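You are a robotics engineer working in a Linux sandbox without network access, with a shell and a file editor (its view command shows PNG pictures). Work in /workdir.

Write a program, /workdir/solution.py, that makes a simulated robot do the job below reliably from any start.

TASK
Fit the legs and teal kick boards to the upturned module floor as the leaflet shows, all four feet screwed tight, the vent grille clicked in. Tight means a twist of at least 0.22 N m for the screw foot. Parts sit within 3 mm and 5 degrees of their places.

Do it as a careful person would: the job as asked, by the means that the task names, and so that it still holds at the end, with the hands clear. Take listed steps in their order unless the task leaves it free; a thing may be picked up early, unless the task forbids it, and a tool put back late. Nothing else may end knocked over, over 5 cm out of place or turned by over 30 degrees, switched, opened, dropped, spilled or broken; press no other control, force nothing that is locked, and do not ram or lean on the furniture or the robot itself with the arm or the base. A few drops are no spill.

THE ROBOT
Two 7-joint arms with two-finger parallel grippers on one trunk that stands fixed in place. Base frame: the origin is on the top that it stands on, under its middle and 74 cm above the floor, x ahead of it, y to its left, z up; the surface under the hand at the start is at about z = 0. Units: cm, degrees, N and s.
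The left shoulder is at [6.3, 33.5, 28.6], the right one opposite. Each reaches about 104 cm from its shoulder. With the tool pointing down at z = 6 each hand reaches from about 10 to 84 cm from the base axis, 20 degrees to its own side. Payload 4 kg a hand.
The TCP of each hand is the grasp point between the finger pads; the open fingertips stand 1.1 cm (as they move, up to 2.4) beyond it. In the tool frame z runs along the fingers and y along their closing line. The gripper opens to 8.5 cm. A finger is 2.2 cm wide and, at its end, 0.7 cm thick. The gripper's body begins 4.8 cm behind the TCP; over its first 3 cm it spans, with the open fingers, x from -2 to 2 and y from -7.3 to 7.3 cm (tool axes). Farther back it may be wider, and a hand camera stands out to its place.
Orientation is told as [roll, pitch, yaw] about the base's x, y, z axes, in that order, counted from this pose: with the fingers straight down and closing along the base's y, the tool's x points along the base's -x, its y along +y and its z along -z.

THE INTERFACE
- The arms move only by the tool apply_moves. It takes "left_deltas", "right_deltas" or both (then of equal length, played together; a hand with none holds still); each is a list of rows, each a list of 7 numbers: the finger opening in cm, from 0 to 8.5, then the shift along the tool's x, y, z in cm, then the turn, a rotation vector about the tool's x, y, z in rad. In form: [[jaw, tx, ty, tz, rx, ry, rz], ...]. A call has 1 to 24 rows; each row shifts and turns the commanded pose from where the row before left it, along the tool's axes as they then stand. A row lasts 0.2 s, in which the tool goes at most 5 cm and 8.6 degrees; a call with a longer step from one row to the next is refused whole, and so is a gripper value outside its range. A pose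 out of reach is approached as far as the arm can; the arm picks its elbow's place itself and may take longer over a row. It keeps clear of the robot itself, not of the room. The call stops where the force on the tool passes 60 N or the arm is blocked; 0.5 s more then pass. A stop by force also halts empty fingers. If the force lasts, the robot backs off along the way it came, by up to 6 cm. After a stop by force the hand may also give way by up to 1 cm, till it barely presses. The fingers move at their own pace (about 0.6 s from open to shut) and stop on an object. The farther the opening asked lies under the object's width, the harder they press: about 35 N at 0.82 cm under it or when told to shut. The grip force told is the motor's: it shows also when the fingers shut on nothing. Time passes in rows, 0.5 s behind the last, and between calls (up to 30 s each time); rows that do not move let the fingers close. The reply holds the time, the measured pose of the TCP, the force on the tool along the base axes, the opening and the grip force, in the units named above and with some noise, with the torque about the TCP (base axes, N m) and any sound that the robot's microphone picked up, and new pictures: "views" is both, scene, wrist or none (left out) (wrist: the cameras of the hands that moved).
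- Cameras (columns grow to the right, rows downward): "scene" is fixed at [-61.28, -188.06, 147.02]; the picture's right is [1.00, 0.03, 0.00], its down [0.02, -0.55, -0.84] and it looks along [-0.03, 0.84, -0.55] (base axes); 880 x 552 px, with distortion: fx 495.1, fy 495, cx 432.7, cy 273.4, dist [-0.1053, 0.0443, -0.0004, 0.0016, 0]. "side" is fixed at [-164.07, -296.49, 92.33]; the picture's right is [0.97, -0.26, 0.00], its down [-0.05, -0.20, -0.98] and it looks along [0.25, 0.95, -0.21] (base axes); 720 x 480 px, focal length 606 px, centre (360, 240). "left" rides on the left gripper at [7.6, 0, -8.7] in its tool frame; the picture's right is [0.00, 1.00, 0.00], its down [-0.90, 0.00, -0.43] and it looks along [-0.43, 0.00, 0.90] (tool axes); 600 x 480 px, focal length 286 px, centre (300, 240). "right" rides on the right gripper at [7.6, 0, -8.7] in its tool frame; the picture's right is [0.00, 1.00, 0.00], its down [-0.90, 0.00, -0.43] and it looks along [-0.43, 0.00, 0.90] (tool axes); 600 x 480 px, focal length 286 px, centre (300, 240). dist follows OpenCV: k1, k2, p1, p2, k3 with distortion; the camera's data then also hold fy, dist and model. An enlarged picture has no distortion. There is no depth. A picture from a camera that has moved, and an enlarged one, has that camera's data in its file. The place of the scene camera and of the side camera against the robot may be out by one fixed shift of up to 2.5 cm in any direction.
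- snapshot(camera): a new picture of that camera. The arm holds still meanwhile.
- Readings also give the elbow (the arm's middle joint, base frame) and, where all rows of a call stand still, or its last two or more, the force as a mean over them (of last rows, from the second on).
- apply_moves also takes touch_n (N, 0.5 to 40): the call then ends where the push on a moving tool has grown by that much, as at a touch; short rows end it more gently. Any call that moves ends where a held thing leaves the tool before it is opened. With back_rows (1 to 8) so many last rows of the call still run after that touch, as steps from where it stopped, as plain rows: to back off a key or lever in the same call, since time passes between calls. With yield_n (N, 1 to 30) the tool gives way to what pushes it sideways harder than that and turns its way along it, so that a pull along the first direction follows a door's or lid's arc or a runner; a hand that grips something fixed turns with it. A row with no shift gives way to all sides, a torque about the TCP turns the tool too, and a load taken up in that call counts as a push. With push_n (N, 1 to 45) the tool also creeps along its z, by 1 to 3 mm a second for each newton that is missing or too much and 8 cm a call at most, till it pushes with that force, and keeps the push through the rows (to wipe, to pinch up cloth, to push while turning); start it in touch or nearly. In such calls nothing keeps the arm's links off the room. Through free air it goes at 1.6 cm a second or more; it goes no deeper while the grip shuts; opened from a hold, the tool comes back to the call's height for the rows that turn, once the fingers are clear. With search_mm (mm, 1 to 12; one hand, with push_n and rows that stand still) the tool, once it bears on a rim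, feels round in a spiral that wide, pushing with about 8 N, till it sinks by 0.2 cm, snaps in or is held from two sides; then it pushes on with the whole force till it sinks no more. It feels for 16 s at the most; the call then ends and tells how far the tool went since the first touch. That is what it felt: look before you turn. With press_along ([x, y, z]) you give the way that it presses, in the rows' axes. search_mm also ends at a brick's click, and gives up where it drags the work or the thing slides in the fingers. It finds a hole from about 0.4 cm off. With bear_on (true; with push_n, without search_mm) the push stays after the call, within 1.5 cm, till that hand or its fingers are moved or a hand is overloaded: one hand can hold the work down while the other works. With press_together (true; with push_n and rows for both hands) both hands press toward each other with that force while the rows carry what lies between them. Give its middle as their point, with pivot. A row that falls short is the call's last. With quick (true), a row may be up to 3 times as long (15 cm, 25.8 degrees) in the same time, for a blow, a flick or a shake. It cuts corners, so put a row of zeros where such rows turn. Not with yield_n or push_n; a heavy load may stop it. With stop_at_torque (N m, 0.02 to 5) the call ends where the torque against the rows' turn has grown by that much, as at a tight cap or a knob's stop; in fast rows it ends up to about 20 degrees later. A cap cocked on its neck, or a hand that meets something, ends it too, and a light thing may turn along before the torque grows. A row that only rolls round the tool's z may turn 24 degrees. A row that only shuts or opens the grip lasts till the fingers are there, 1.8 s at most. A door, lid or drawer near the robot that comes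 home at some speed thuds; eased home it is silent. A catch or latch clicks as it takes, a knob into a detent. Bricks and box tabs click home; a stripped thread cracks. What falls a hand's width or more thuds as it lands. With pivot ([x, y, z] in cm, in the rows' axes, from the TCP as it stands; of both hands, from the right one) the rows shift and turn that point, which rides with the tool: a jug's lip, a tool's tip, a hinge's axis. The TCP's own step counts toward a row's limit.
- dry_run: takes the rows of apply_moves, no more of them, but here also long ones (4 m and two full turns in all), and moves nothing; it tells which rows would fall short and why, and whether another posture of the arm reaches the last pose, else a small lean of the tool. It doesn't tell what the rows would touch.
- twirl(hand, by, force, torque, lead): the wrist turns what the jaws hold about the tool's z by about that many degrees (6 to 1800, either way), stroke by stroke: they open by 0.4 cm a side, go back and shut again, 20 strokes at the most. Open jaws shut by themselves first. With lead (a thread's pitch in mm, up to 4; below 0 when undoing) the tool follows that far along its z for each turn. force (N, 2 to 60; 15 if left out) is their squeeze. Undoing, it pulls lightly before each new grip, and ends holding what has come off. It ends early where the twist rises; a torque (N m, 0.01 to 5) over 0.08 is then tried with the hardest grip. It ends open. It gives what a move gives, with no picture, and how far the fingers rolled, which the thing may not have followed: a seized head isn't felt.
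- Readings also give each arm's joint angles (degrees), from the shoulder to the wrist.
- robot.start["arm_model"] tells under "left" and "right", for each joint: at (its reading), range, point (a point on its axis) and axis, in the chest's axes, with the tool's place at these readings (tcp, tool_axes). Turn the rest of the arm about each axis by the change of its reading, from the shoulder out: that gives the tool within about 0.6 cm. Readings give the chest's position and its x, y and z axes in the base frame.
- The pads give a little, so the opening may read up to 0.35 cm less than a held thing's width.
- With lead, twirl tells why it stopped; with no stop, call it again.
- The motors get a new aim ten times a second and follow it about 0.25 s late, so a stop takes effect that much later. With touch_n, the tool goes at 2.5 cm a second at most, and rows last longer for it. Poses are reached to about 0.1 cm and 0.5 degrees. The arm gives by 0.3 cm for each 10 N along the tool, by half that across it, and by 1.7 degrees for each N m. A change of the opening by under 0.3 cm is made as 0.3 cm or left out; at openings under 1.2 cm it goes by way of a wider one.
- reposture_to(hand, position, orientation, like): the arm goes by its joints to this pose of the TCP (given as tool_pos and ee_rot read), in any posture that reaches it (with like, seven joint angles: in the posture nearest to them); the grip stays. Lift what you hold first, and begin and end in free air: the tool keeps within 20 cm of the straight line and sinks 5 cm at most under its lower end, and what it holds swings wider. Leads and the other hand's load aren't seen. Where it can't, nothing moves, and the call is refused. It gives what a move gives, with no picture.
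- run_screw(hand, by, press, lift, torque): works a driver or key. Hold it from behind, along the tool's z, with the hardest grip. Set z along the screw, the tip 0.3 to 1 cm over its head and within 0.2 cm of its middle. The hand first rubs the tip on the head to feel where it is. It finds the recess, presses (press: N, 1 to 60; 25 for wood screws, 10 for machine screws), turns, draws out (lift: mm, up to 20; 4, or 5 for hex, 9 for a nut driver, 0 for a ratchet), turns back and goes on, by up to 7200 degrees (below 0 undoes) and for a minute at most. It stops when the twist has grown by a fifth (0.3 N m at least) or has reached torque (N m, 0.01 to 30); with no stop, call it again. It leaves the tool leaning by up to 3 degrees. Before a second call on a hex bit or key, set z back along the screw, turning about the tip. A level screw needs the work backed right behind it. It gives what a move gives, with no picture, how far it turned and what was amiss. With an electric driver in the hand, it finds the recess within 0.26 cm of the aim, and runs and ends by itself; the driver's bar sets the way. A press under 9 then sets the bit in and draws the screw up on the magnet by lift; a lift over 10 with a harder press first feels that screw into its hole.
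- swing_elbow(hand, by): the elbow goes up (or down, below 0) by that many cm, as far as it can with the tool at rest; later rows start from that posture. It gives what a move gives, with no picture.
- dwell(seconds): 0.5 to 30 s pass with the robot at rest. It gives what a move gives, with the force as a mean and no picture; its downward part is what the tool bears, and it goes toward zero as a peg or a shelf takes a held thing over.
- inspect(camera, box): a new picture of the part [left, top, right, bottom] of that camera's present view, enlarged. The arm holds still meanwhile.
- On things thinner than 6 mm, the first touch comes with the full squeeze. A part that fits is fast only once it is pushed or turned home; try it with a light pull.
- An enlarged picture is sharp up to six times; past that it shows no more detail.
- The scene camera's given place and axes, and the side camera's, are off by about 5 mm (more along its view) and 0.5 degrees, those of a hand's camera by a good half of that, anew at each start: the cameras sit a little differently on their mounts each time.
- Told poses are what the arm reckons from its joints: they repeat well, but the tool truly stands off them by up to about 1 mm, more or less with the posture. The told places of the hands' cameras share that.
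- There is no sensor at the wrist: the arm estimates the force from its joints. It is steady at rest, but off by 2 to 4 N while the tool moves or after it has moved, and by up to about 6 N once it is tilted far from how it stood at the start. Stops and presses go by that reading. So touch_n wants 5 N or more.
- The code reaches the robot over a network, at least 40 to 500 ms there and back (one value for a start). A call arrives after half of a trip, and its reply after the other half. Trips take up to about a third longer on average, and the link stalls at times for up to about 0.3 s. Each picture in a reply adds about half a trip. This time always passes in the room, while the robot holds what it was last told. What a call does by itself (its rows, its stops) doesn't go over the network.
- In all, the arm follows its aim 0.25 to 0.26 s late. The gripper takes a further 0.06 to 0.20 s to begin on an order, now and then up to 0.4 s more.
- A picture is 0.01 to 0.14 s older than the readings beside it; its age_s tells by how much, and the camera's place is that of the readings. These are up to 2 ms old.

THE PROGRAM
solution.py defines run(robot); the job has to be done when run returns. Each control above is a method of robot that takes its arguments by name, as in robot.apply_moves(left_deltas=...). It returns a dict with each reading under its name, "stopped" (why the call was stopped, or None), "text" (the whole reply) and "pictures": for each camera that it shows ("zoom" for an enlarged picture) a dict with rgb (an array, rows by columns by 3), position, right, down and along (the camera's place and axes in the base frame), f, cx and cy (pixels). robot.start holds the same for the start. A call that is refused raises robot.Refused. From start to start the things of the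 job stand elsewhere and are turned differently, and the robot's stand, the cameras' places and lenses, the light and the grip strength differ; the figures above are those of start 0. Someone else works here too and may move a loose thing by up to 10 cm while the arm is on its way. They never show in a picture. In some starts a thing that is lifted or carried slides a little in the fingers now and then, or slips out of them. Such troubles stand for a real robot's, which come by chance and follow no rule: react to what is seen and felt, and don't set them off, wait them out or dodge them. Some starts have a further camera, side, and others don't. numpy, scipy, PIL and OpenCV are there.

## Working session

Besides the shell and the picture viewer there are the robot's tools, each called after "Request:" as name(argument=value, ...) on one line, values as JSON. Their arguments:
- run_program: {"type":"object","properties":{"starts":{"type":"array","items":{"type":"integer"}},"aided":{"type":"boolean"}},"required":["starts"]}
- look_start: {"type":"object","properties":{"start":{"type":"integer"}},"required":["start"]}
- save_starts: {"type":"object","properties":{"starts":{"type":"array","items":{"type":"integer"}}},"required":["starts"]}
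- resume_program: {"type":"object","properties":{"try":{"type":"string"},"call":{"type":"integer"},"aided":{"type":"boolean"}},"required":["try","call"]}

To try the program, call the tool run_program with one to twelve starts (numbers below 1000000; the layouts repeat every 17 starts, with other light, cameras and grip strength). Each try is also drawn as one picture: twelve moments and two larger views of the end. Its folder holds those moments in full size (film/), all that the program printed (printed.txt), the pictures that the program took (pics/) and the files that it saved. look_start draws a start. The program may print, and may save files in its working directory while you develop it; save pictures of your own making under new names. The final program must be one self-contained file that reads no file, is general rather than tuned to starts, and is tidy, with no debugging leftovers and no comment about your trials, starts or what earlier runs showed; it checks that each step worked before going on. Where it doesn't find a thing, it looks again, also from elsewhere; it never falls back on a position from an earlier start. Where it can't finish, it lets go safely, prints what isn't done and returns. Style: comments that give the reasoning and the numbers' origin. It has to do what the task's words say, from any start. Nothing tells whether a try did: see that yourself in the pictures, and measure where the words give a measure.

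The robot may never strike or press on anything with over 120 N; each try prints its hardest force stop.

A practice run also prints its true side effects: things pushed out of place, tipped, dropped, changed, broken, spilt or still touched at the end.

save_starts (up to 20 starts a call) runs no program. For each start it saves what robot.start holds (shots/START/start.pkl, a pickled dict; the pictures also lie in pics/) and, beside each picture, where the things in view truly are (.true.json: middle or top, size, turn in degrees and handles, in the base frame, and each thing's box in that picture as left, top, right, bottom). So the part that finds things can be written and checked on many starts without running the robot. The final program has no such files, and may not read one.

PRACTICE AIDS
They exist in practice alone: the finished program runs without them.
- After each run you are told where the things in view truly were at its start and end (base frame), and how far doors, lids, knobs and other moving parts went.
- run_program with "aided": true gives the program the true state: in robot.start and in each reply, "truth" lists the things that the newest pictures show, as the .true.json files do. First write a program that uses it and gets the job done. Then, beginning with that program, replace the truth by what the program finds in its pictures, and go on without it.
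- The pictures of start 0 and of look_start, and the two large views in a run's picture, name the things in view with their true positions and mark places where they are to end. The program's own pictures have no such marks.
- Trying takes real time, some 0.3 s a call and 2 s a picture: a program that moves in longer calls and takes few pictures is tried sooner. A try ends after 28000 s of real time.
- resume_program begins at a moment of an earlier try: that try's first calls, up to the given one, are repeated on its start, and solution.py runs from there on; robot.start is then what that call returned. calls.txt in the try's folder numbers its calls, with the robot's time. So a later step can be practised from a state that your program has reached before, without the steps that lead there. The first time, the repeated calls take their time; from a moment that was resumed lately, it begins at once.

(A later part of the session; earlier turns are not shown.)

```bash
cd /workdir; cat src/a_geom.py src/b_parts.py src/d_arm.py
```

```text
from contextlib import suppress
from functools import lru_cache
from itertools import islice, product

import cv2
import numpy as np
from numpy.linalg import inv, norm
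from scipy.spatial.transform import Rotation

# ------------------------------------------------------------------------------- poses
# A pose is a 4 x 4 matrix, or a stack of them. Units are cm and degrees.

X, Y, Z = np.eye(3)
DOWN = np.diag([-1.0, 1, -1, 1])  # the tool at roll = pitch = yaw = 0


def pose(move=(0, 0, 0), turn=(0, 0, 0)):
    """The pose with this translation and this rotation vector (degrees)."""
    move, turn = np.broadcast_arrays(np.asarray(move, float), np.asarray(turn, float))
    T = np.tile(np.eye(4), move.shape[:-1] + (1, 1))
    T[..., :3, :3] = Rotation.from_rotvec(np.radians(turn).reshape(-1, 3)).as_matrix().reshape(move.shape + (3,))
    T[..., :3, 3] = move
    return T


def spin(axis, angle):
    return pose(turn=np.multiply.outer(angle, axis))


def apply(T, points):
    return points @ np.swapaxes(T[..., :3, :3], -1, -2) + T[..., None, :3, 3]


def turn_of(T):
    return np.degrees(Rotation.from_matrix(T[..., :3, :3]).as_rotvec())


def gap(A, B):
    """Distance and angle between two poses."""
    D = inv(A) @ B
    return norm(D[..., :3, 3], axis=-1), norm(turn_of(D), axis=-1)


def pointing(position, z):
    """A pose at this position whose z axis runs along z."""
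    axis = np.cross(Z, z) + 1e-9 * X
    return pose(position, axis / norm(axis) * np.degrees(np.arccos(z[2] / norm(z))))


def grid(*axes):
    return np.array(list(product(*axes)), float)


def steps(half, step):
    """Evenly spaced values from -half to half, at most a step apart."""
    return np.linspace(-half, half, int(np.ceil(2 * half / step)) + 1)


# ------------------------------------------------------------------------------ solids
# Every thing, the robot included, is a few boxes and tubes. The same solids serve to
# predict edges in a picture, to tell what hides what, and to keep the hands clear.

WOOD, TEAL, BLACK, GREY, OTHER = range(5)
BOX = -1.0  # in place of a tube's bore


class Solids:
    def __init__(self, T, half, bore, colour):
        self.T, self.half, self.bore, self.colour = T, half, bore, colour

    def __add__(self, other):
        return Solids(*map(np.concatenate, zip(vars(self).values(), vars(other).values())))

    def __getitem__(self, which):
        return Solids(*(field[which] for field in vars(self).values()))

    def __iter__(self):
        return zip(*vars(self).values())

    def moved(self, T):
        return Solids(T @ self.T, self.half, self.bore, self.colour)

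    def grown(self, by):
        return Solids(self.T, self.half + by, self.bore, self.colour)

    def local(self, points):
        """The points in each solid's frame: axes by solids by points."""
        axes = self.T[:, :3, :3].transpose(2, 0, 1)
        return axes @ points.T - (axes * self.T[:, :3, 3]).sum(axis=2, keepdims=True)

    def distance(self, points):
        """Signed distance, solids by points. Bores count as filled."""
        q, tube = np.abs(self.local(points)), self.bore >= 0
        q[0, tube] = np.hypot(q[0, tube], q[1, tube])
        q[1, tube] = -1e3
        q -= self.half.T[..., None]
        return norm(np.maximum(q, 0), axis=0) + np.minimum(q.max(axis=0), 0)

    def hide(self, points, eye):
        """Which points are hidden from the eye. The solids are shrunk by a hair, so that
        they don't hide the points on their own surface."""
        start = self.local(points)
        ray = self.local(eye[None]) - start + 1e-9
        half = self.half.T[..., None] - 0.03
        a, b = (-half - start) / ray, (half - start) / ray
        enter, leave = np.minimum(a, b).max(axis=0, initial=0), np.maximum(a, b).min(axis=0, initial=1)
        # Of the rays that cross a tube's box, only those count that pass through its wall.
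        solid, point = hit = np.nonzero(enter < leave)
        start, ray, bore = start[:2, solid, point], ray[:2, solid, point], self.bore[solid]
        nearest = np.clip(-(start * ray).sum(axis=0) / (ray * ray).sum(axis=0), enter[hit], leave[hit])
        r_in, r_near, r_out = (np.hypot(*(start + t * ray)) for t in (enter[hit], nearest, leave[hit]))
        in_wall = (r_near < half[0, solid, 0]) & (np.maximum(r_in, r_out) > bore + 0.03 * (bore > 0))
        return np.isin(np.arange(len(points)), point[(bore < 0) | in_wall])

    def corners(self):
        """For each solid, points whose convex hull it is."""
        a = np.radians(np.arange(32) * 22.5)
        tube = np.c_[np.cos(a), np.sin(a), np.repeat([-1, 1], 16)]
        box = np.tile(grid((-1, 1), (-1, 1), (-1, 1)), (4, 1))
        return apply(self.T, np.where(self.bore[:, None, None] < 0, box, tube) * self.half[:, None])

    def skin(self, step):
        """Points all over the surface."""
        points = []
        for T, half, bore, _ in self:
            p = grid(*(steps(h, step) / h for h in half))
            p = p[np.abs(p).max(axis=1) > 0.999]
            if bore >= 0:
                p[:, :2] /= np.maximum(norm(p[:, :2], axis=1), 1)[:, None]
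            points.append(apply(T, p * half))
        return np.vstack(points)


def box(x, y, z, colour=OTHER):
    """A box from its ranges along the axes; a single number is a range about zero."""
    ends = np.array([(-r, r) if np.isscalar(r) else sorted(r) for r in (x, y, z)], float)
    return Solids(pose(ends.mean(axis=1))[None], np.diff(ends).T / 2, np.array([BOX]), np.array([colour]))


def tube(x, y, z, radius, colour=OTHER, bore=0.0):
    solid = box((x - radius, x + radius), (y - radius, y + radius), z, colour)
    solid.bore[0] = bore
    return solid


def link(a, b, radius, width=None):
    """A round bar from a to b, or with a width (half, along x) a flat one."""
    a, b = np.asarray(a, float), np.asarray(b, float)
    length = (-radius, norm(b - a) + radius)
    solid = tube(0, 0, length, radius) if width is None else box(width, radius, length)
    return solid.moved(pointing(a, b - a))


def join(solids):
    solids = list(solids)
    return sum(solids[1:], solids[0])


def fingertip(opening):
    """How far the tips stand beyond the TCP: they swing on 5.7 cm links, from 1.1 cm when
    open to 2.4 cm when shut."""
    return np.sqrt(5.7 ** 2 - (opening / 2 - 0.5) ** 2) - 3.25


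@lru_cache(None)
def gripper(opening):
    """The hand in its tool frame. Pads, reach and camera are as told; the linkage and the
    wrist were measured in pictures from the other hand."""
    h, tip = opening / 2, fingertip(opening)
    crank = (0, 6.2 - 0.7 * (1 - h / 4.25) ** 2, -6.4 - 2.3 * h / 4.25)
    finger = (box(1.1, (h, h + 0.7), (tip - 3.8, tip))
              + box(1.0, (h + 0.3, h + 1.5), (tip - 4.5, tip - 1.3))
              + box(1.4, (h + 0.2, h + 3.0), (tip - 5.7, tip - 3.5))
              + link((0, 1.3, -7.8), (0, h + 0.85, tip - 4.5), 0.65, 1.95)
              + link((0, h + 2.6, tip - 5.1), crank, 0.8, 1.1)
              + link((0, 3.1, -8.4), crank, 1.0, 1.5))
    return (finger + finger.moved(spin(Z, 180))
            + box(2.0, 3.5, (-8, -5.1))         # palm
            + box(3.7, 4.2, (-14, -6.6))
            + box((-6.0, 0), 1.8, (-13, -9))    # plug
            + box((3, 9.6), 1.5, (-12, -8))     # camera
            + box((3, 7.8), 4.8, (-18.5, -14))  # sensor bar
            + tube(0, 0, (-35, -14), 4.7))      # wrist


# ------------------------------------------------------------------------------- parts
# Sizes were measured by fitting these models to pictures. A part's frame stands on the
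# middle of its underside as it is fitted, with x along its length.

FLOOR_TOP = 1.8
STUDS = grid((-5.8, 5.8), (-9.5, 9.5))
STUD_TOP = 8.5
EDGE_STEP = 0.35  # spacing of the points that stand for an edge


def segment(a, b):
    """Rows of [point, direction] along a straight edge."""
    a, b = np.asarray(a, float), np.asarray(b, float)
    n = max(1, int(norm(b - a) / EDGE_STEP))
    return np.c_[np.linspace(a, b, 2 * n + 1)[1::2], np.tile((b - a) / norm(b - a), (n, 1))]


def circle(radius, z):
    a = np.linspace(0, 2 * np.pi, max(10, int(2 * np.pi * radius / EDGE_STEP)), endpoint=False)
    return np.c_[radius * np.cos(a), radius * np.sin(a), z + 0 * a, -np.sin(a), np.cos(a), 0 * a]


def moved_edges(T, edges):
    return np.c_[apply(T, edges[:, :3]), edges[:, 3:] @ T[:3, :3].T]


def spread_out(points, count):
    """So many of the points, each as far as can be from those before it."""
    chosen = points[:1]
    while len(chosen) < count:
        chosen = np.vstack([chosen, points[norm(points[:, None] - chosen, axis=2).min(axis=1).argmax()]])
    return chosen


class Kind:
    """What is known of a kind of part: its solids, its edges, the poses it can rest in on
    a level top (given as tilts about x, the usual ones first), and the turns that leave it
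    looking the same."""

    def __init__(self, name, solids, rests=(0,), usual=1, symmetry=1, marks=()):
        self.name, self.solids, self.colour, self.usual = name, solids, solids.colour[0], usual
        self.symmetry, self.round = spin(Z, np.arange(symmetry) * 360 / symmetry), symmetry > 2
        self.skin = solids.skin(1.0)
        self.middle = (self.skin.min(axis=0) + self.skin.max(axis=0)) / 2 * Z
        self.dots = spread_out(solids[solids.colour == self.colour].grown(-0.12).skin(0.6), 50)  # where it shows its colour
        # The middle line of each ring, and the half turns that leave the body where it is.
        self.rings = np.vstack([np.empty((0, 3))] + [apply(T, circle(1.55, 0)[:, :3]) for T, _, bore, _ in solids if bore > 1])
        self.flips = pose(self.middle) @ pose(turn=180 * np.array([0 * X, X, Y, Z])[:2 if self.round else 4]) @ pose(-self.middle)
        self.reach = self.dots[:, 0].max()  # half its length
        self.rests = [self.grounded(spin(X, tilt), 0.0) for tilt in rests]
        edges = list(marks)
        for i, (T, half, bore, _) in enumerate(solids):
            if bore < 0:
                ends = grid((-1, 1), (-1, 1), (-1, 1))
                own = [segment(a * half, b * half) for a, b in product(ends, ends) if sorted(b - a) == [0, 0, 2]]
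            else:
                own = [circle(r, z) for r in (half[0], bore) if r > 0 for z in (-half[2], half[2])]
            own = moved_edges(T, np.vstack(own))
            seam = np.delete(solids.distance(own[:, :3]), i, axis=0).min(axis=0, initial=1) < 0.01
            edges.append(own[~seam])
        self.fixed_edges = np.vstack(edges)

    def grounded(self, T, height):
        return pose((height - apply(T, self.skin)[:, 2].min()) * Z) @ T

    def edges(self, eye):
        """The edges, with the outlines that the tubes show to this eye."""
        edges = [self.fixed_edges]
        for T, (radius, _, half), _, _ in self.solids[(self.solids.bore >= 0) & (self.solids.half[:, 2] > 0.5)]:
            x, y, _ = apply(inv(T), eye[None])[0]
            for side in (-1, 1):
                a = np.arctan2(y, x) + side * np.arccos(min(1, radius / np.hypot(x, y)))
                foot = radius * np.array([np.cos(a), np.sin(a), 0])
                edges.append(moved_edges(T, segment(foot - half * Z, foot + half * Z)))
        return np.vstack(edges)


def rings(spacing, offset, z):
    """A board's two rings, on stems from its inner face."""
    return join(tube(x, offset, z, 1.73, BLACK, 1.38) + box((x - 0.6, x + 0.6), (0.6, offset - 1.5), z, BLACK)
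                for x in (-spacing, spacing))


# The grille's faces each show three by four dark slots.
SLOTS = [segment((x + dx, y, z + dz), (x + ex, y, z + ez))
         for x, y, z in grid((-3.23, 0, 3.23), (-0.9, 0.9), 1.95 + 0.68 * (np.arange(4) - 1.5))
         for dx, dz, ex, ez in ((-1.25, -0.185, 1.25, -0.185), (-1.25, 0.185, 1.25, 0.185),
                                (-1.44, -0.1, -1.44, 0.1), (1.44, -0.1, 1.44, 0.1))]

UPRIGHT = np.eye(4)
FLOOR = Kind('floor', box(10, 14, (0, FLOOR_TOP), WOOD) + join(tube(x, y, (FLOOR_TOP, STUD_TOP), 0.39) for x, y in STUDS))
LEG = Kind('leg', tube(0, 0, (0.45, 5.6), 1.29, BLACK, 0.45) + tube(0, 0, (0, 0.45), 2.1, BLACK, 0.45),
           rests=(0, 99, 180), symmetry=24, marks=[circle(1.29, 0.45)])
# A foot's rim is fluted, between radii of 2.04 and 2.2.
FOOT = Kind('foot', tube(0, 0, (0.6, 2.1), 2.12, GREY) + tube(0, 0, (0, 0.6), 1.6, GREY, 0.4),
            rests=(0, 180, 90), symmetry=24, marks=[circle(1.6, 0.6)])
SHORT = Kind('short board', box(8.5, 0.6, (0, 5.8), TEAL) + rings(5.8, 3.9, (1.2, 1.9)),
             rests=(0, 90, -13, -142, 180))
LONG = Kind('long board', box(5, 0.6, (0, 2.35), TEAL) + box((-14, -5), 0.6, (0, 5.8), TEAL)
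            + box((5, 14), 0.6, (0, 5.8), TEAL) + rings(9.5, 3.5, (2.7, 3.4)), rests=(0, 90, -30, -153, 180))
GRILLE = Kind('grille', box(4.95, 0.65, (0.45, 3.9), GREY)
              + box(5.5, (0.65, 0.9), (0, 3.9), GREY) + box(5.5, (-0.9, -0.65), (0, 3.9), GREY),
              rests=(90, 0, 180), usual=2, symmetry=2, marks=SLOTS)
GRILLE_FLIP = pose(3.9 * Z, 180 * Y)  # top and bottom swapped
# The leaflet stands like a tent; its printed side faces -x.
LEAFLET = Kind('leaflet', join(link((0, y, 0), (0, 0, 26.5), 0.05, 21) for y in (9.65, -9.65)).moved(spin(Z, 90)))
KIT = {LEG: 4, SHORT: 2, LONG: 1, FOOT: 4, GRILLE: 1}  # in the leaflet's order


class Part:
    def __init__(self, kind, T):
        self.kind, self.T = kind, T
        self.doubtful = False  # whether it wants a closer look before it is taken

    @property
    def solids(self):
        return self.kind.solids.moved(self.T)

    @property
    def middle(self):
        return apply(self.T, self.kind.middle[None])[0]


# -------------------------------------------------------------------------------- arms

OPEN = 8.5  # the fingers' widest opening


class Setback(Exception):
    """A step did not work out and may be tried again. With a spot, a part went missing there."""

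    def __init__(self, why, spot=None):
        super().__init__(why)
        self.spot = spot


class Arm:
    """One arm. The robot picks the elbow's place itself, so plans are made for the plain
    elbow-up posture, in which the arm has six joints and one solution for each pose."""

    # Joint ranges as told, for base, shoulder, elbow, forearm roll, wrist bend, wrist roll.
    # The wrist bend is kept on one side of straight, and short of where the camera comes
    # near the forearm. The base keeps from turning backward, which would wind up the arm.
    LOW = np.array([-125, -120, 8, -170, -1, -172])
    HIGH = np.array([125, 120, 143, 170, 105, 172])
    ROW = 4.6, 8.0  # a little under the longest row allowed

    def __init__(self, robot, name, readings):
        self.robot, self.name, self.readings = robot, name, readings
        model = robot.start['arm_model'][name]
        points = np.array(model['point']) + robot.start['chest position']
        self.shoulder = np.r_[points[0, :2], points[1, 2]]
        self.upper, self.fore = norm(points[3] - points[1]), norm(points[5] - points[3])
        self.hand = norm(np.array(model['tcp']) - model['point'][5])
        self.base_sign = np.sign(model['axis'][0][2])
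        self.roll_sign = np.sign(np.dot(model['axis'][6], model['tool_axes'][2]))
        self.jaw = OPEN
        self.mount = UPRIGHT  # how the camera really sits, against its told place
        self.warmth = None  # of the bench's colour, as this camera sees it
        self.heard = ''  # the sounds during its moves
        self.load = self.grip = None  # the part in the hand, and how it is held

    def reading(self, name):
        return np.array(self.readings[f'{self.name}_{name}'])

    @property
    def T(self):
        turn = Rotation.from_euler('xyz', self.reading('ee_rot'), degrees=True)
        return pose(self.reading('tool_pos'), turn.as_rotvec(degrees=True)) @ DOWN

    @property
    def width(self):
        return float(self.reading('grip_width'))

    @property
    def winding(self):
        """How far the upper arm is rolled, which in the planned posture it is not."""
        return abs(self.reading('joint angles')[2])

    def joints(self, T):
        w = T[..., :3, 3] - self.hand * T[..., :3, 2] - self.shoulder
        bend = np.arccos(np.clip(((w * w).sum(axis=-1) - self.upper ** 2 - self.fore ** 2)
                                 / (2 * self.upper * self.fore), -1, 1))
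        heading = np.arctan2(w[..., 1], w[..., 0])
        rise = (np.arctan2(np.hypot(w[..., 0], w[..., 1]), w[..., 2])
                - np.arctan2(self.fore * np.sin(bend), self.upper + self.fore * np.cos(bend)))
        W = spin(Y, -np.degrees(rise + bend)) @ spin(Z, -np.degrees(heading)) @ T @ spin(Z, 180)
        return np.degrees(np.stack([heading, rise, bend, np.arctan2(W[..., 1, 2], W[..., 0, 2]),
                                    np.arccos(np.clip(W[..., 2, 2], -1, 1)),
                                    np.arctan2(W[..., 2, 1], -W[..., 2, 0])], axis=-1))

    def frames(self, q):
        """The poses of elbow and tool at these joint angles."""
        q = np.moveaxis(q, -1, 0)
        elbow = pose(self.shoulder) @ spin(Z, q[0]) @ spin(Y, q[1]) @ pose(self.upper * Z) @ spin(Y, q[2])
        return elbow, (elbow @ pose(self.fore * Z) @ spin(Z, q[3]) @ spin(Y, q[4]) @ spin(Z, q[5] + 180)
                       @ pose(self.hand * Z))

    def strain(self, T):
        """0 for a comfortable pose, rising to about 1 at a joint's limit, infinite beyond."""
        q = self.joints(T)
        room = np.minimum(q - self.LOW, self.HIGH - q)
        tight = np.maximum(0, 1 - room / [35, 20, 12, 60, 15, 30]) ** 2
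        return np.where(room.min(axis=-1) > 0, tight.sum(axis=-1), np.inf)

    def posture(self):
        """The present joint angles, with the wrist roll on the side where it really is."""
        q = self.joints(self.T)
        q[5] += 360 * np.round((self.roll_sign * self.reading('joint angles')[6] - q[5]) / 360)
        return q

    def sweep(self, a, b, rows=1.0):
        """The tool's poses, so many rows apart, as the joints go evenly from a to b."""
        fine = self.frames(np.linspace(a, b, 21))[1]
        n = max(1, int(np.ceil(20 / rows * (np.array(gap(fine[:-1], fine[1:])).T / self.ROW).max())))
        return self.frames(np.linspace(a, b, n + 1))[1][1:]

    def limbs(self, T=None):
        """Base, upper arm and forearm as they stand now, or would with the tool at T.
        The tubes are 9 cm thick."""
        elbow = self.reading('elbow') if T is None else self.frames(self.joints(T))[0][:3, 3]
        wrist = apply(self.T if T is None else T, -self.hand * Z[None])[0]
        return (tube(*self.shoulder[:2], (0, self.shoulder[2] + 5), 5.2)
                + link(self.shoulder, elbow, 5.2) + link(elbow, wrist, 4.8))

    def body(self, T=None):
        opening = round(min(self.width, OPEN), 1)
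        return self.limbs(T) + gripper(opening).moved(self.T if T is None else T)

    def call(self, method, **arguments):
        try:
            reply = getattr(self.robot, method)(**arguments)
        except self.robot.Refused as refusal:
            raise Setback(f'the robot refused a move ({refusal})')
        self.readings.update(reply)
        self.heard += str(reply.get('heard', ''))
        if self.load:
            self.load.T = self.T @ self.grip.hold
            if self.jaw == 0 and self.width < self.grip.width - 0.6:
                part, self.load = self.load, None
                raise Setback(f'the {part.kind.name} slipped out of the fingers', part.middle)
        return reply

    def play(self, moves, **options):
        """Runs moves, given as poses in the tool frame, and tells why they were stopped."""
        rows = [[self.jaw, *D[:3, 3].tolist(), *np.radians(turn_of(D)).tolist()] for D in moves]
        return self.call('apply_moves', **{self.name + '_deltas': rows}, **options)

    def follow(self, path, **options):
        """Goes along poses that lie a row apart. Returns why it was stopped, or None."""
        for i in range(0, len(path), 24):
            poses = np.concatenate([self.T[None], path[i:i + 24]])
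            if (np.array(gap(poses[0], poses[1])) > (4.95, 8.55)).any():
                return 'off its path'
            stopped = self.play(inv(poses[:-1]) @ poses[1:], **options)['stopped']
            if stopped:
                return stopped

    def line(self, goal, step=ROW[0], **options):
        """Goes straight to the goal, in rows of at most this length."""
        start = self.T
        D = inv(start) @ goal
        n = max(1, int(np.ceil(max(np.array(gap(start, goal)) / (step, self.ROW[1])))))
        share = np.arange(1, n + 1)[:, None] / n
        return self.follow(start @ pose(share * D[:3, 3], share * turn_of(D)), **options)

    def settle(self, goal):
        """One move ends up to 1 mm off; a correction or two bring that to 0.4 mm."""
        for _ in range(3):
            if (np.array(gap(self.T, goal)) < (0.04, 0.3)).all():
                break
            self.line(goal)

    def unwind(self):
        """Brings the arm back to the planned posture. The first and third joints can be wound
        against each other till one runs into its end; with the upper arm about upright they
        share an axis, and unwind with the tool nearly at rest."""
        q = self.posture()
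        if self.winding > 50 and abs(q[1]) < 13 and self.T[2, 3] > 28:
            like = np.insert(q * [self.base_sign, 1, 1, 0, 1, self.roll_sign], 2, 0)
            with suppress(Setback):
                self.call('reposture_to', hand=self.name, position=self.reading('tool_pos').tolist(),
                          orientation=self.reading('ee_rot').tolist(), like=like.tolist())
        if norm(self.limbs().T[1, :3, 3] - self.limbs(self.T).T[1, :3, 3]) > 5:
            self.call('swing_elbow', hand=self.name, by=20)

    def set_jaw(self, opening):
        self.jaw = opening
        self.play([UPRIGHT])

    def close(self, part, grip):
        """Shuts the fingers on the part. They read up to 0.35 cm less than its width."""
        self.set_jaw(0.0)
        if not -0.45 < self.width - grip.width < 0.25:
            self.set_jaw(grip.opening)
            return False
        self.load, self.grip = part, grip
        return True

    def release(self):
        self.load = None
        self.set_jaw(self.grip.opening)

    def back_off(self, by):
        self.line(self.T @ pose(-by * Z))

    def rise(self, by):
        self.line(pose(by * Z) @ self.T)
```

```bash
cd /workdir; cat src/e_grips.py src/g_lookout.py; cat dev/build.py; tail -30 solution.py
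```

```text
# ------------------------------------------------------------------------------- grips

class Grip:
    """A way to hold a part: the tool's pose in the part's frame, the part's width between
    the pads, and a cost that ranks the grips."""

    def __init__(self, T, width, cost=0.0):
        self.T, self.hold, self.width, self.cost = T, inv(T), width, cost
        self.opening = width + 2.0


def grips(kind, points, approaches, closing, width, bite, leans, cost=0.0):
    """Grips on these points of a part. The hand comes along an approach, leaning about its
    closing line, and the fingertips' deepest corner reaches by bite past the point."""
    found = []
    for point, approach, side, lean in product(points, approaches, (1,) if kind.round and not closing[2] else (1, -1), leans):
        y = side * closing
        z = spin(y, lean)[:3, :3] @ approach
        reach = (bite - 1.1 * abs(np.sin(np.radians(lean)))) / np.cos(np.radians(lean))
        T = pose(point + (reach - fingertip(width)) * z)
        T[:3, :3] = np.c_[np.cross(y, z), y, z]
        if gripper(width + 0.2).distance(apply(inv(T), kind.skin)).min() > 0:
            found.append(Grip(T, width, cost + abs(lean) / 40 + (lean / 45) ** 2 + 0.03 * abs(point[0])))
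    return found


def leans(most):
    return np.arange(-most, most + 1, 15)


# The first grips of each kind are those that fit it. The others take a part that lies on
# its side or its head; their bite leaves the fingertips 2.5 mm above the bench. The boards'
# last ones are on a ring, for one that has fallen into a gap.
GRIPS = {
    LEG: grips(LEG, [(0, 0, 3.8)], [-Z, Z], Y, 2.58, 1.2, leans(45))
    + grips(LEG, [(0, 0, 3.0), (0, 0, 2.0)], [X], Y, 2.58, 1.2, leans(45), 0.3),
    FOOT: grips(FOOT, [(0, 0, 1.4)], [-Z], Y, 4.2, 0.7, leans(30))
    + grips(FOOT, [(0, 0, 1.4)], [Z], Y, 4.2, 0.45, leans(30))
    + grips(FOOT, [(0, 0, 1.4)], [X], Y, 4.2, 1.2, leans(45), 0.3)
    + grips(FOOT, [(0, 0, 1.05)], [X], Z, 2.1, 0.8, [0], 1),
    SHORT: grips(SHORT, grid((0, -1.5, 1.5), [0], [4.4]), [-Z], Y, 1.2, 1.2, leans(30))
    + grips(SHORT, grid((0, -2.5, 2.5), [0], [1.4]), [Z], Y, 1.2, 1.2, leans(30))
    + grips(SHORT, grid((0, -2.5, 2.5, -7, 7), [0], [2.9]), [Y, -Y], Z, 5.8, 0.35, leans(30))
    + grips(SHORT, grid((-5.8, 5.8), [3.9], [1.55]), [-Y], Z, 0.7, 2.0, leans(30), 2),
    LONG: grips(LONG, grid((0, -1.5, 1.5), [0], [1.6]), [-Z], Y, 1.2, 0.7, leans(30))
    + grips(LONG, grid((-6.3, 6.3), [0], [4.4]), [-Z], Y, 1.2, 1.2, leans(30), 1.5)
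    + grips(LONG, grid((0, -3, 3), [0], [1.2]), [Z], Y, 1.2, 0.8, leans(30))
    + grips(LONG, grid((0, -3, 3), [0], [1.17]), [Y, -Y], Z, 2.35, 0.35, leans(30))
    + grips(LONG, grid((-9.5, 9.5), [3.5], [3.05]), [-Y], Z, 0.7, 2.0, leans(30), 2),
    GRILLE: grips(GRILLE, grid((0, -0.8, 0.8), [0], [2.5]), [-Z], Y, 1.8, 1.3, leans(15))
    + grips(GRILLE, grid((0, -3.7, 3.7), [0], [1.4]), [Z], Y, 1.8, 1.3, leans(30))
    + grips(GRILLE, grid((0, -3.7, 3.7), [0], [1.95]), [Y, -Y], Z, 3.9, 0.65, leans(30)),
}

# The leaflet's places, in the floor's frame: the long board closes the side marked FRONT.
# With each goes the height above it from which on the part slides over a stud or into the notch.
PLACES = {
    LEG: ([pose((x, y, FLOOR_TOP)) for x, y in STUDS], 6.7),
    SHORT: ([pose((0, -13.4, FLOOR_TOP)), pose((0, 13.4, FLOOR_TOP), 180 * Z)], 5.5),
    LONG: ([pose((-9.3, 0, FLOOR_TOP), -90 * Z)], 5.8),
    FOOT: ([pose((x, y, 7.4)) for x, y in STUDS], 1.1),
    GRILLE: ([pose((-9.3, 0, 3.7), -90 * Z)], 3.9),
}


# ----------------------------------------------------------------------- looking about

class Lookout(Cell):
    """Keeps what is known of the cell up to date."""

    def look(self, arm):
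        picture = arm.play([UPRIGHT], views='wrist')['pictures'][arm.name]
        return View(arm, picture, join(a.body() for a in self.arms) + POLE)

    def strange(self, view):
        """Yields the spots on the bench where the view shows something not known, each with the
        missing kinds of its colour."""
        for teal, pixel in blobs(view, BENCH.moved(self.floor.T), join(self.screens())):
            yield view.cast(pixel[None], 3 if teal else 2)[0], [kind for kind in self.missing() if (kind.colour == TEAL) == teal]

    def update(self, views, sure=False):
        """Forgets the loose parts that are not where they were, and adds those not known yet."""
        for part in list(self.loose):
            screens = self.screens(part)
            backed = [backing(part, view, screens) for view in views if share_seen(part, view, screens) > 0.7]
            if backed and max(backed) < 0.3:
                self.loose.remove(part)
        tried = []
        for view in views:
            for spot, kinds in self.strange(view):
                if all(norm(spot - other) > 1 for other in tried):
                    tried.append(spot)
                    part = identify(kinds, spot, self.floor, views, self.screens())
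                    if part:
                        part.doubtful = not sure
                        self.loose.append(part)

    def views_from(self, arm, poses):
        """Pictures from those of the poses that the hand gets to. Shut fingers would hide their middle."""
        views = []
        for T in poses:
            with suppress(Setback):
                self.travel(arm, T)
                arm.jaw = arm.jaw if arm.load else OPEN
                views.append(self.look(arm))
        return views

    def tour(self):
        """Pictures of the bench about the floor. Small parts lie to its right, boards to its left.
        Close views from three sides tell a camera's error from the floor's."""
        # Stops are y from the floor, height and heading.
        tours = {self.right: ((-47, 30, 90), (-20, 30, 90), (0, 22, 90), (0, 19, 180), (0, 22, 270), (-33, 30, 270)),
                 self.left: ((42, 30, 270), (14, 30, 270), (0, 22, 270), (0, 19, 180), (0, 22, 90), (23, 30, 90))}
        views = []
        for arm, tour in tours.items():
            with suppress(Setback):
                self.park(self.other(arm))
            views += self.views_from(arm, [tool_at(32, self.floor.T[1, 3] + y, z, yaw) for y, z, yaw in tour])
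        return views

    def survey(self):
        """Finds the floor, calibrates both cameras on it, and finds the leaflet and the parts."""
        for arm in self.arms:
            arm.rise(32 - arm.T[2, 3])
        for y in (0, 20, -20, 10, -10):
            views = (self.views_from(self.right, [tool_at(30, y - 40, 32, 90)])
                     + self.views_from(self.left, [tool_at(30, y + 18, 32, 270)]))
            self.floor = find_floor(views) if views else None
            if self.floor:
                views += self.tour()
                fit([self.floor], [view for view in views if view.eye[2] < 33], (1, 1, 0, 0, 0, 3))
                if fit([self.floor], views, (1, 1, 0, 0, 0, 1), calibrate=True) > 0.6:
                    self.leaflet = find_leaflet(self.floor, views)
                    return self.update(views, sure=True)
                self.floor, self.left.mount, self.right.mount = None, UPRIGHT, UPRIGHT
        raise Setback('the module floor was not found')

    def hidden(self, spot, eye):
        return join(self.screens()).hide(spot[None], eye)[0]

    def view_of(self, spot, headings, distance, leans=(0, 15, 30)):
        """A picture of the spot from whichever hand gets most easily to this distance, or None."""
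        poses = np.array([tool_at(*spot, *turn) @ pose(-distance * Z) for turn in product(headings, leans)])
        extra = np.tile(np.arange(len(leans)), len(headings)) * 0.2
        extra += [2 * self.hidden(spot, eye) for eye, in apply(poses, CAMERA[None])]
        options = []
        for arm in self.arms:
            way = np.abs(arm.joints(poses) - arm.posture()).max(axis=1) / 200
            options += zip(arm.strain(poses) + extra + way + 0.02 * abs(spot[1] - arm.shoulder[1]), [arm] * len(poses), poses)
        for cost, arm, T in sorted(options, key=lambda option: option[0]):
            if cost < np.inf and self.room(arm, T[None], self.workspace(arm), OPEN).min() > 2:
                with suppress(Setback):
                    self.park(self.other(arm))
                return next(iter(self.views_from(arm, [T])), None)

    def examine(self, kind, spot):
        """Looks at a spot from three sides, and adds the part of this kind that lies there, if any."""
        first = np.degrees(np.arctan2(spot[1], spot[0])) + self.chance.uniform(-30, 30)
        views = [self.view_of(spot, first + turn + np.array([0, -25, 25]), 11 + kind.reach, (15, 30, 0))
                 for turn in (-115, 0, 115)]
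        views = [view for view in views if view]
        views = [view for view in views if not self.hidden(spot, view.eye)] or views
        part = recognise(kind, spot, self.floor, views, self.screens(), self.chance) if views else None
        if part:
            self.loose.append(part)

    def search(self, kind, last_seen):
        """Makes sure of the parts of this kind. Missing ones are looked for about where one was
        last seen, then all over the bench, and then once more from the other side."""
        stops = grid((16, 32, 48), self.floor.T[1, 3] + steps(50, 20), [0])
        stops = [last_seen * [1, 1, 0]] * 3 + sorted(stops, key=lambda stop: norm(stop - last_seen))
        leads, tried = [], []
        for i, stop in enumerate(stops * 2):
            for part in [part for part in self.loose if part.kind is kind and part.doubtful]:
                self.loose.remove(part)
                leads.insert(0, part.middle)
            for spot in leads:
                if kind in self.missing() and sum(norm(spot - other) < 4 for other in tried) < 2:
                    tried.append(spot)
                    self.examine(kind, spot)
            if kind not in self.missing():
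                return
            view, leads = self.view_of(stop, 90 + 180 * i + np.array([0, -45, 45]), 26), []
            if view:
                self.leaflet = self.leaflet or find_leaflet(self.floor, [view])
                self.update([view])
                leads = sorted((spot for spot, kinds in self.strange(view) if kind in kinds), key=lambda spot: norm(spot - stop))

    def turn_right_way_up(self, grille):
        """Settles which long side of a lying grille is its flush top. That side mirrors the
        bench and takes its warm colour; the channel along the bottom stays grey."""
        greyness = {}
        for side in (1, -1):
            outward = side * grille.T[:3, 2]
            heading = np.degrees(np.arctan2(-outward[1], -outward[0]))
            view = self.view_of(grille.middle + 2 * outward, heading + np.array([0, -25, 25]), 12, (15, 0, 30))
            if view is None:
                continue
            self.confirm(grille, view)
            up, z = np.sign(grille.T[2, 1]), 1.95 + 1.95 * side
            face, bench = (np.median(lookup(view.warm, view.pixels(apply(grille.T, grid(steps(4, 0.3), *strip)))))
                           for strip in ((up * np.linspace(-0.45, 0.3, 4), [z]), ([-0.9 * up], z + side * np.linspace(0.3, 0.7, 3))))
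            greyness[side] = bench - face
        # A channel reads 0.3 to 0.5, a top mostly under 0.15: a side not seen counts as in between.
        if greyness.get(1, 0.28) > greyness.get(-1, 0.28):
            grille.T = grille.T @ GRILLE_FLIP

    def confirm(self, part, view):
        """Refines a loose part's pose from close by, or finds that it has been moved."""
        if likeness(part, [view], self.screens(part)) < 0.62:
            self.loose.remove(part)
            self.update([view])
            raise Setback(f'the {part.kind.name} is not where it was', part.middle)

    def measure_hold(self, arm, views):
        """Measures how the part really sits in the hand, and returns the share of its edges
        that match. Between the flat pads it can sink and pivot, but hardly leave their plane."""
        part, screens = arm.load, self.screens(arm.load)

        def guess(T, play, odds):
            trial = Part(part.kind, T)
            match = fit([trial], views, play, arm.T, screens)
            return odds * match * evidence(trial, views, screens), match, trial.T

        # Dark edges are faint, so a slide is believed only if it fits a quarter better; on a foot,
        # whose top mirrors the hand and so shows false edges, it must fit better still.
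        pads = arm.T @ pose((fingertip(arm.grip.width) - 1) * Z)
        guesses = [guess(part.T, (0.2, 0.1, 0.15, 0.7, 2, 0.7), 1.6 if part.kind is FOOT else 1.25)]
        guesses += [guess(pads @ pose(0.6 * Z, pivot * Y) @ inv(pads) @ part.T, (0.7, 0.1, 0.6, 0.7, 7, 0.7), 1)
                    for pivot in steps(28, 14)]
        _, match, part.T = max(guesses, key=lambda guess: guess[0])
        arm.grip = Grip(inv(part.T) @ arm.T, arm.grip.width)
        return match

    def check_hold(self, arm, views):
        """Measures the hold, and has the step planned anew if the part has slid much."""
        before = arm.grip.T
        if self.measure_hold(arm, views) < 0.25 or arm.load.kind.colour == TEAL and off_shade(arm.load, views, self.screens(arm.load)):
            raise Setback(f'the {arm.load.kind.name} is not seen in the hand')
        if (np.array(gap(before, arm.grip.T)) > (0.7, 8)).any():
            raise Setback(f'the {arm.load.kind.name} has slid in the fingers')

    def check_floor(self, view):
        """Fits the floor anew, with all that is on it, so that it and the held part are seen
        with the same camera error."""
        body = [self.floor] + self.fitted
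        return fit(body, [view], (0.3, 0.3, 0, 0, 0, 1), screens=self.screens(*body))

    def in_place(self, part, views):
        """Whether a fitted part is seen within the task's 3 mm and 5 degrees of its place, and the part
        as it is seen, if at all. Studs and notch leave it little room but to stand too high."""
        seen = Part(part.kind, part.T)
        if fit([seen], views, (0.12, 0.12, 0.9, 4, 4, 0.5), screens=self.screens(part)) < 0.45:
            return False, None
        return norm(seen.middle - part.middle) < 0.3 and gap(seen.T, part.T)[1] < 5, seen
import glob,sys,re
args=dict(a.split('=') for a in sys.argv[1:] if '=' in a)
s=''.join(open(f).read() for f in sorted(glob.glob('/workdir/src/*.py')))
if 'final' not in sys.argv:
    st=args.get('state')
    s+='\nCALL0=%d\nSTATE=%r\nSTOP_AT=%s\nVERBOSE=%s\n'%(int(re.findall(r'[sv](\d+)\.pkl',st)[0]) if st else 0,open(st,'rb').read() if st else None,args.get('stop'),args.get('v',0))+'DROP=%s\nSEED=%s\nKINDS=%r\n'%(args.get('drop',0),args.get('seed',0),args.get('kinds',''))+open('/workdir/dev/hook.py').read()
open('/workdir/solution.py','w').write(s);compile(s,'solution.py','exec');print(len(s.split('\n')),'lines')
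            if lo: arm.follow(path[:lo])
            poses = np.concatenate([arm.T[None], path[lo:k + 3]])
            rows = [[0.0 if i < k - lo else arm.grip.width + 1.2, *D[:3, 3].tolist(), *np.radians(turn_of(D)).tolist()] for i, D in enumerate(inv(poses[:-1]) @ poses[1:])]
            log('INJECTED DROP', arm.load.kind.name, (path[k] @ arm.grip.hold)[:3, 3])
            arm.call('apply_moves', **{arm.name + '_deltas': rows + [[rows[-1][0]] + [0] * 6]})
            arm.set_jaw(0.0); arm.set_jaw(0.0)
    return _travel(self, arm, goal)
Job.travel = _dropping
_run = run
def run(robot):
    try:
        if STATE:
            d = pickle.loads(STATE); d = d.get('state', d)
            robot.start = {**d['readings'], **robot.start, 'arm_model': d['readings']['arm_model'], 'chest position': d['readings']['chest position']}
            Job.survey = lambda self: _restore(self, d)
            skip = [len(d['fitted'])]
            def fit_part(self, kind):
                if skip[0]: skip[0] -= 1
                else: _checkpointed(self, kind)
            Job.fit_part = fit_part
        _run(robot)
        log('END')
    except SystemExit: pass
    except Exception:
        log(traceback.format_exc()); _print('[%d]' % _S['n'], traceback.format_exc()[-120:])
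_t=Job.turn_right_way_up
def _wrong(s,g):
    _t(s,g)
    if not _S.get('w'): g.T=g.T@GRILLE_FLIP;_S['w']=1
Job.turn_right_way_up=_wrong
```

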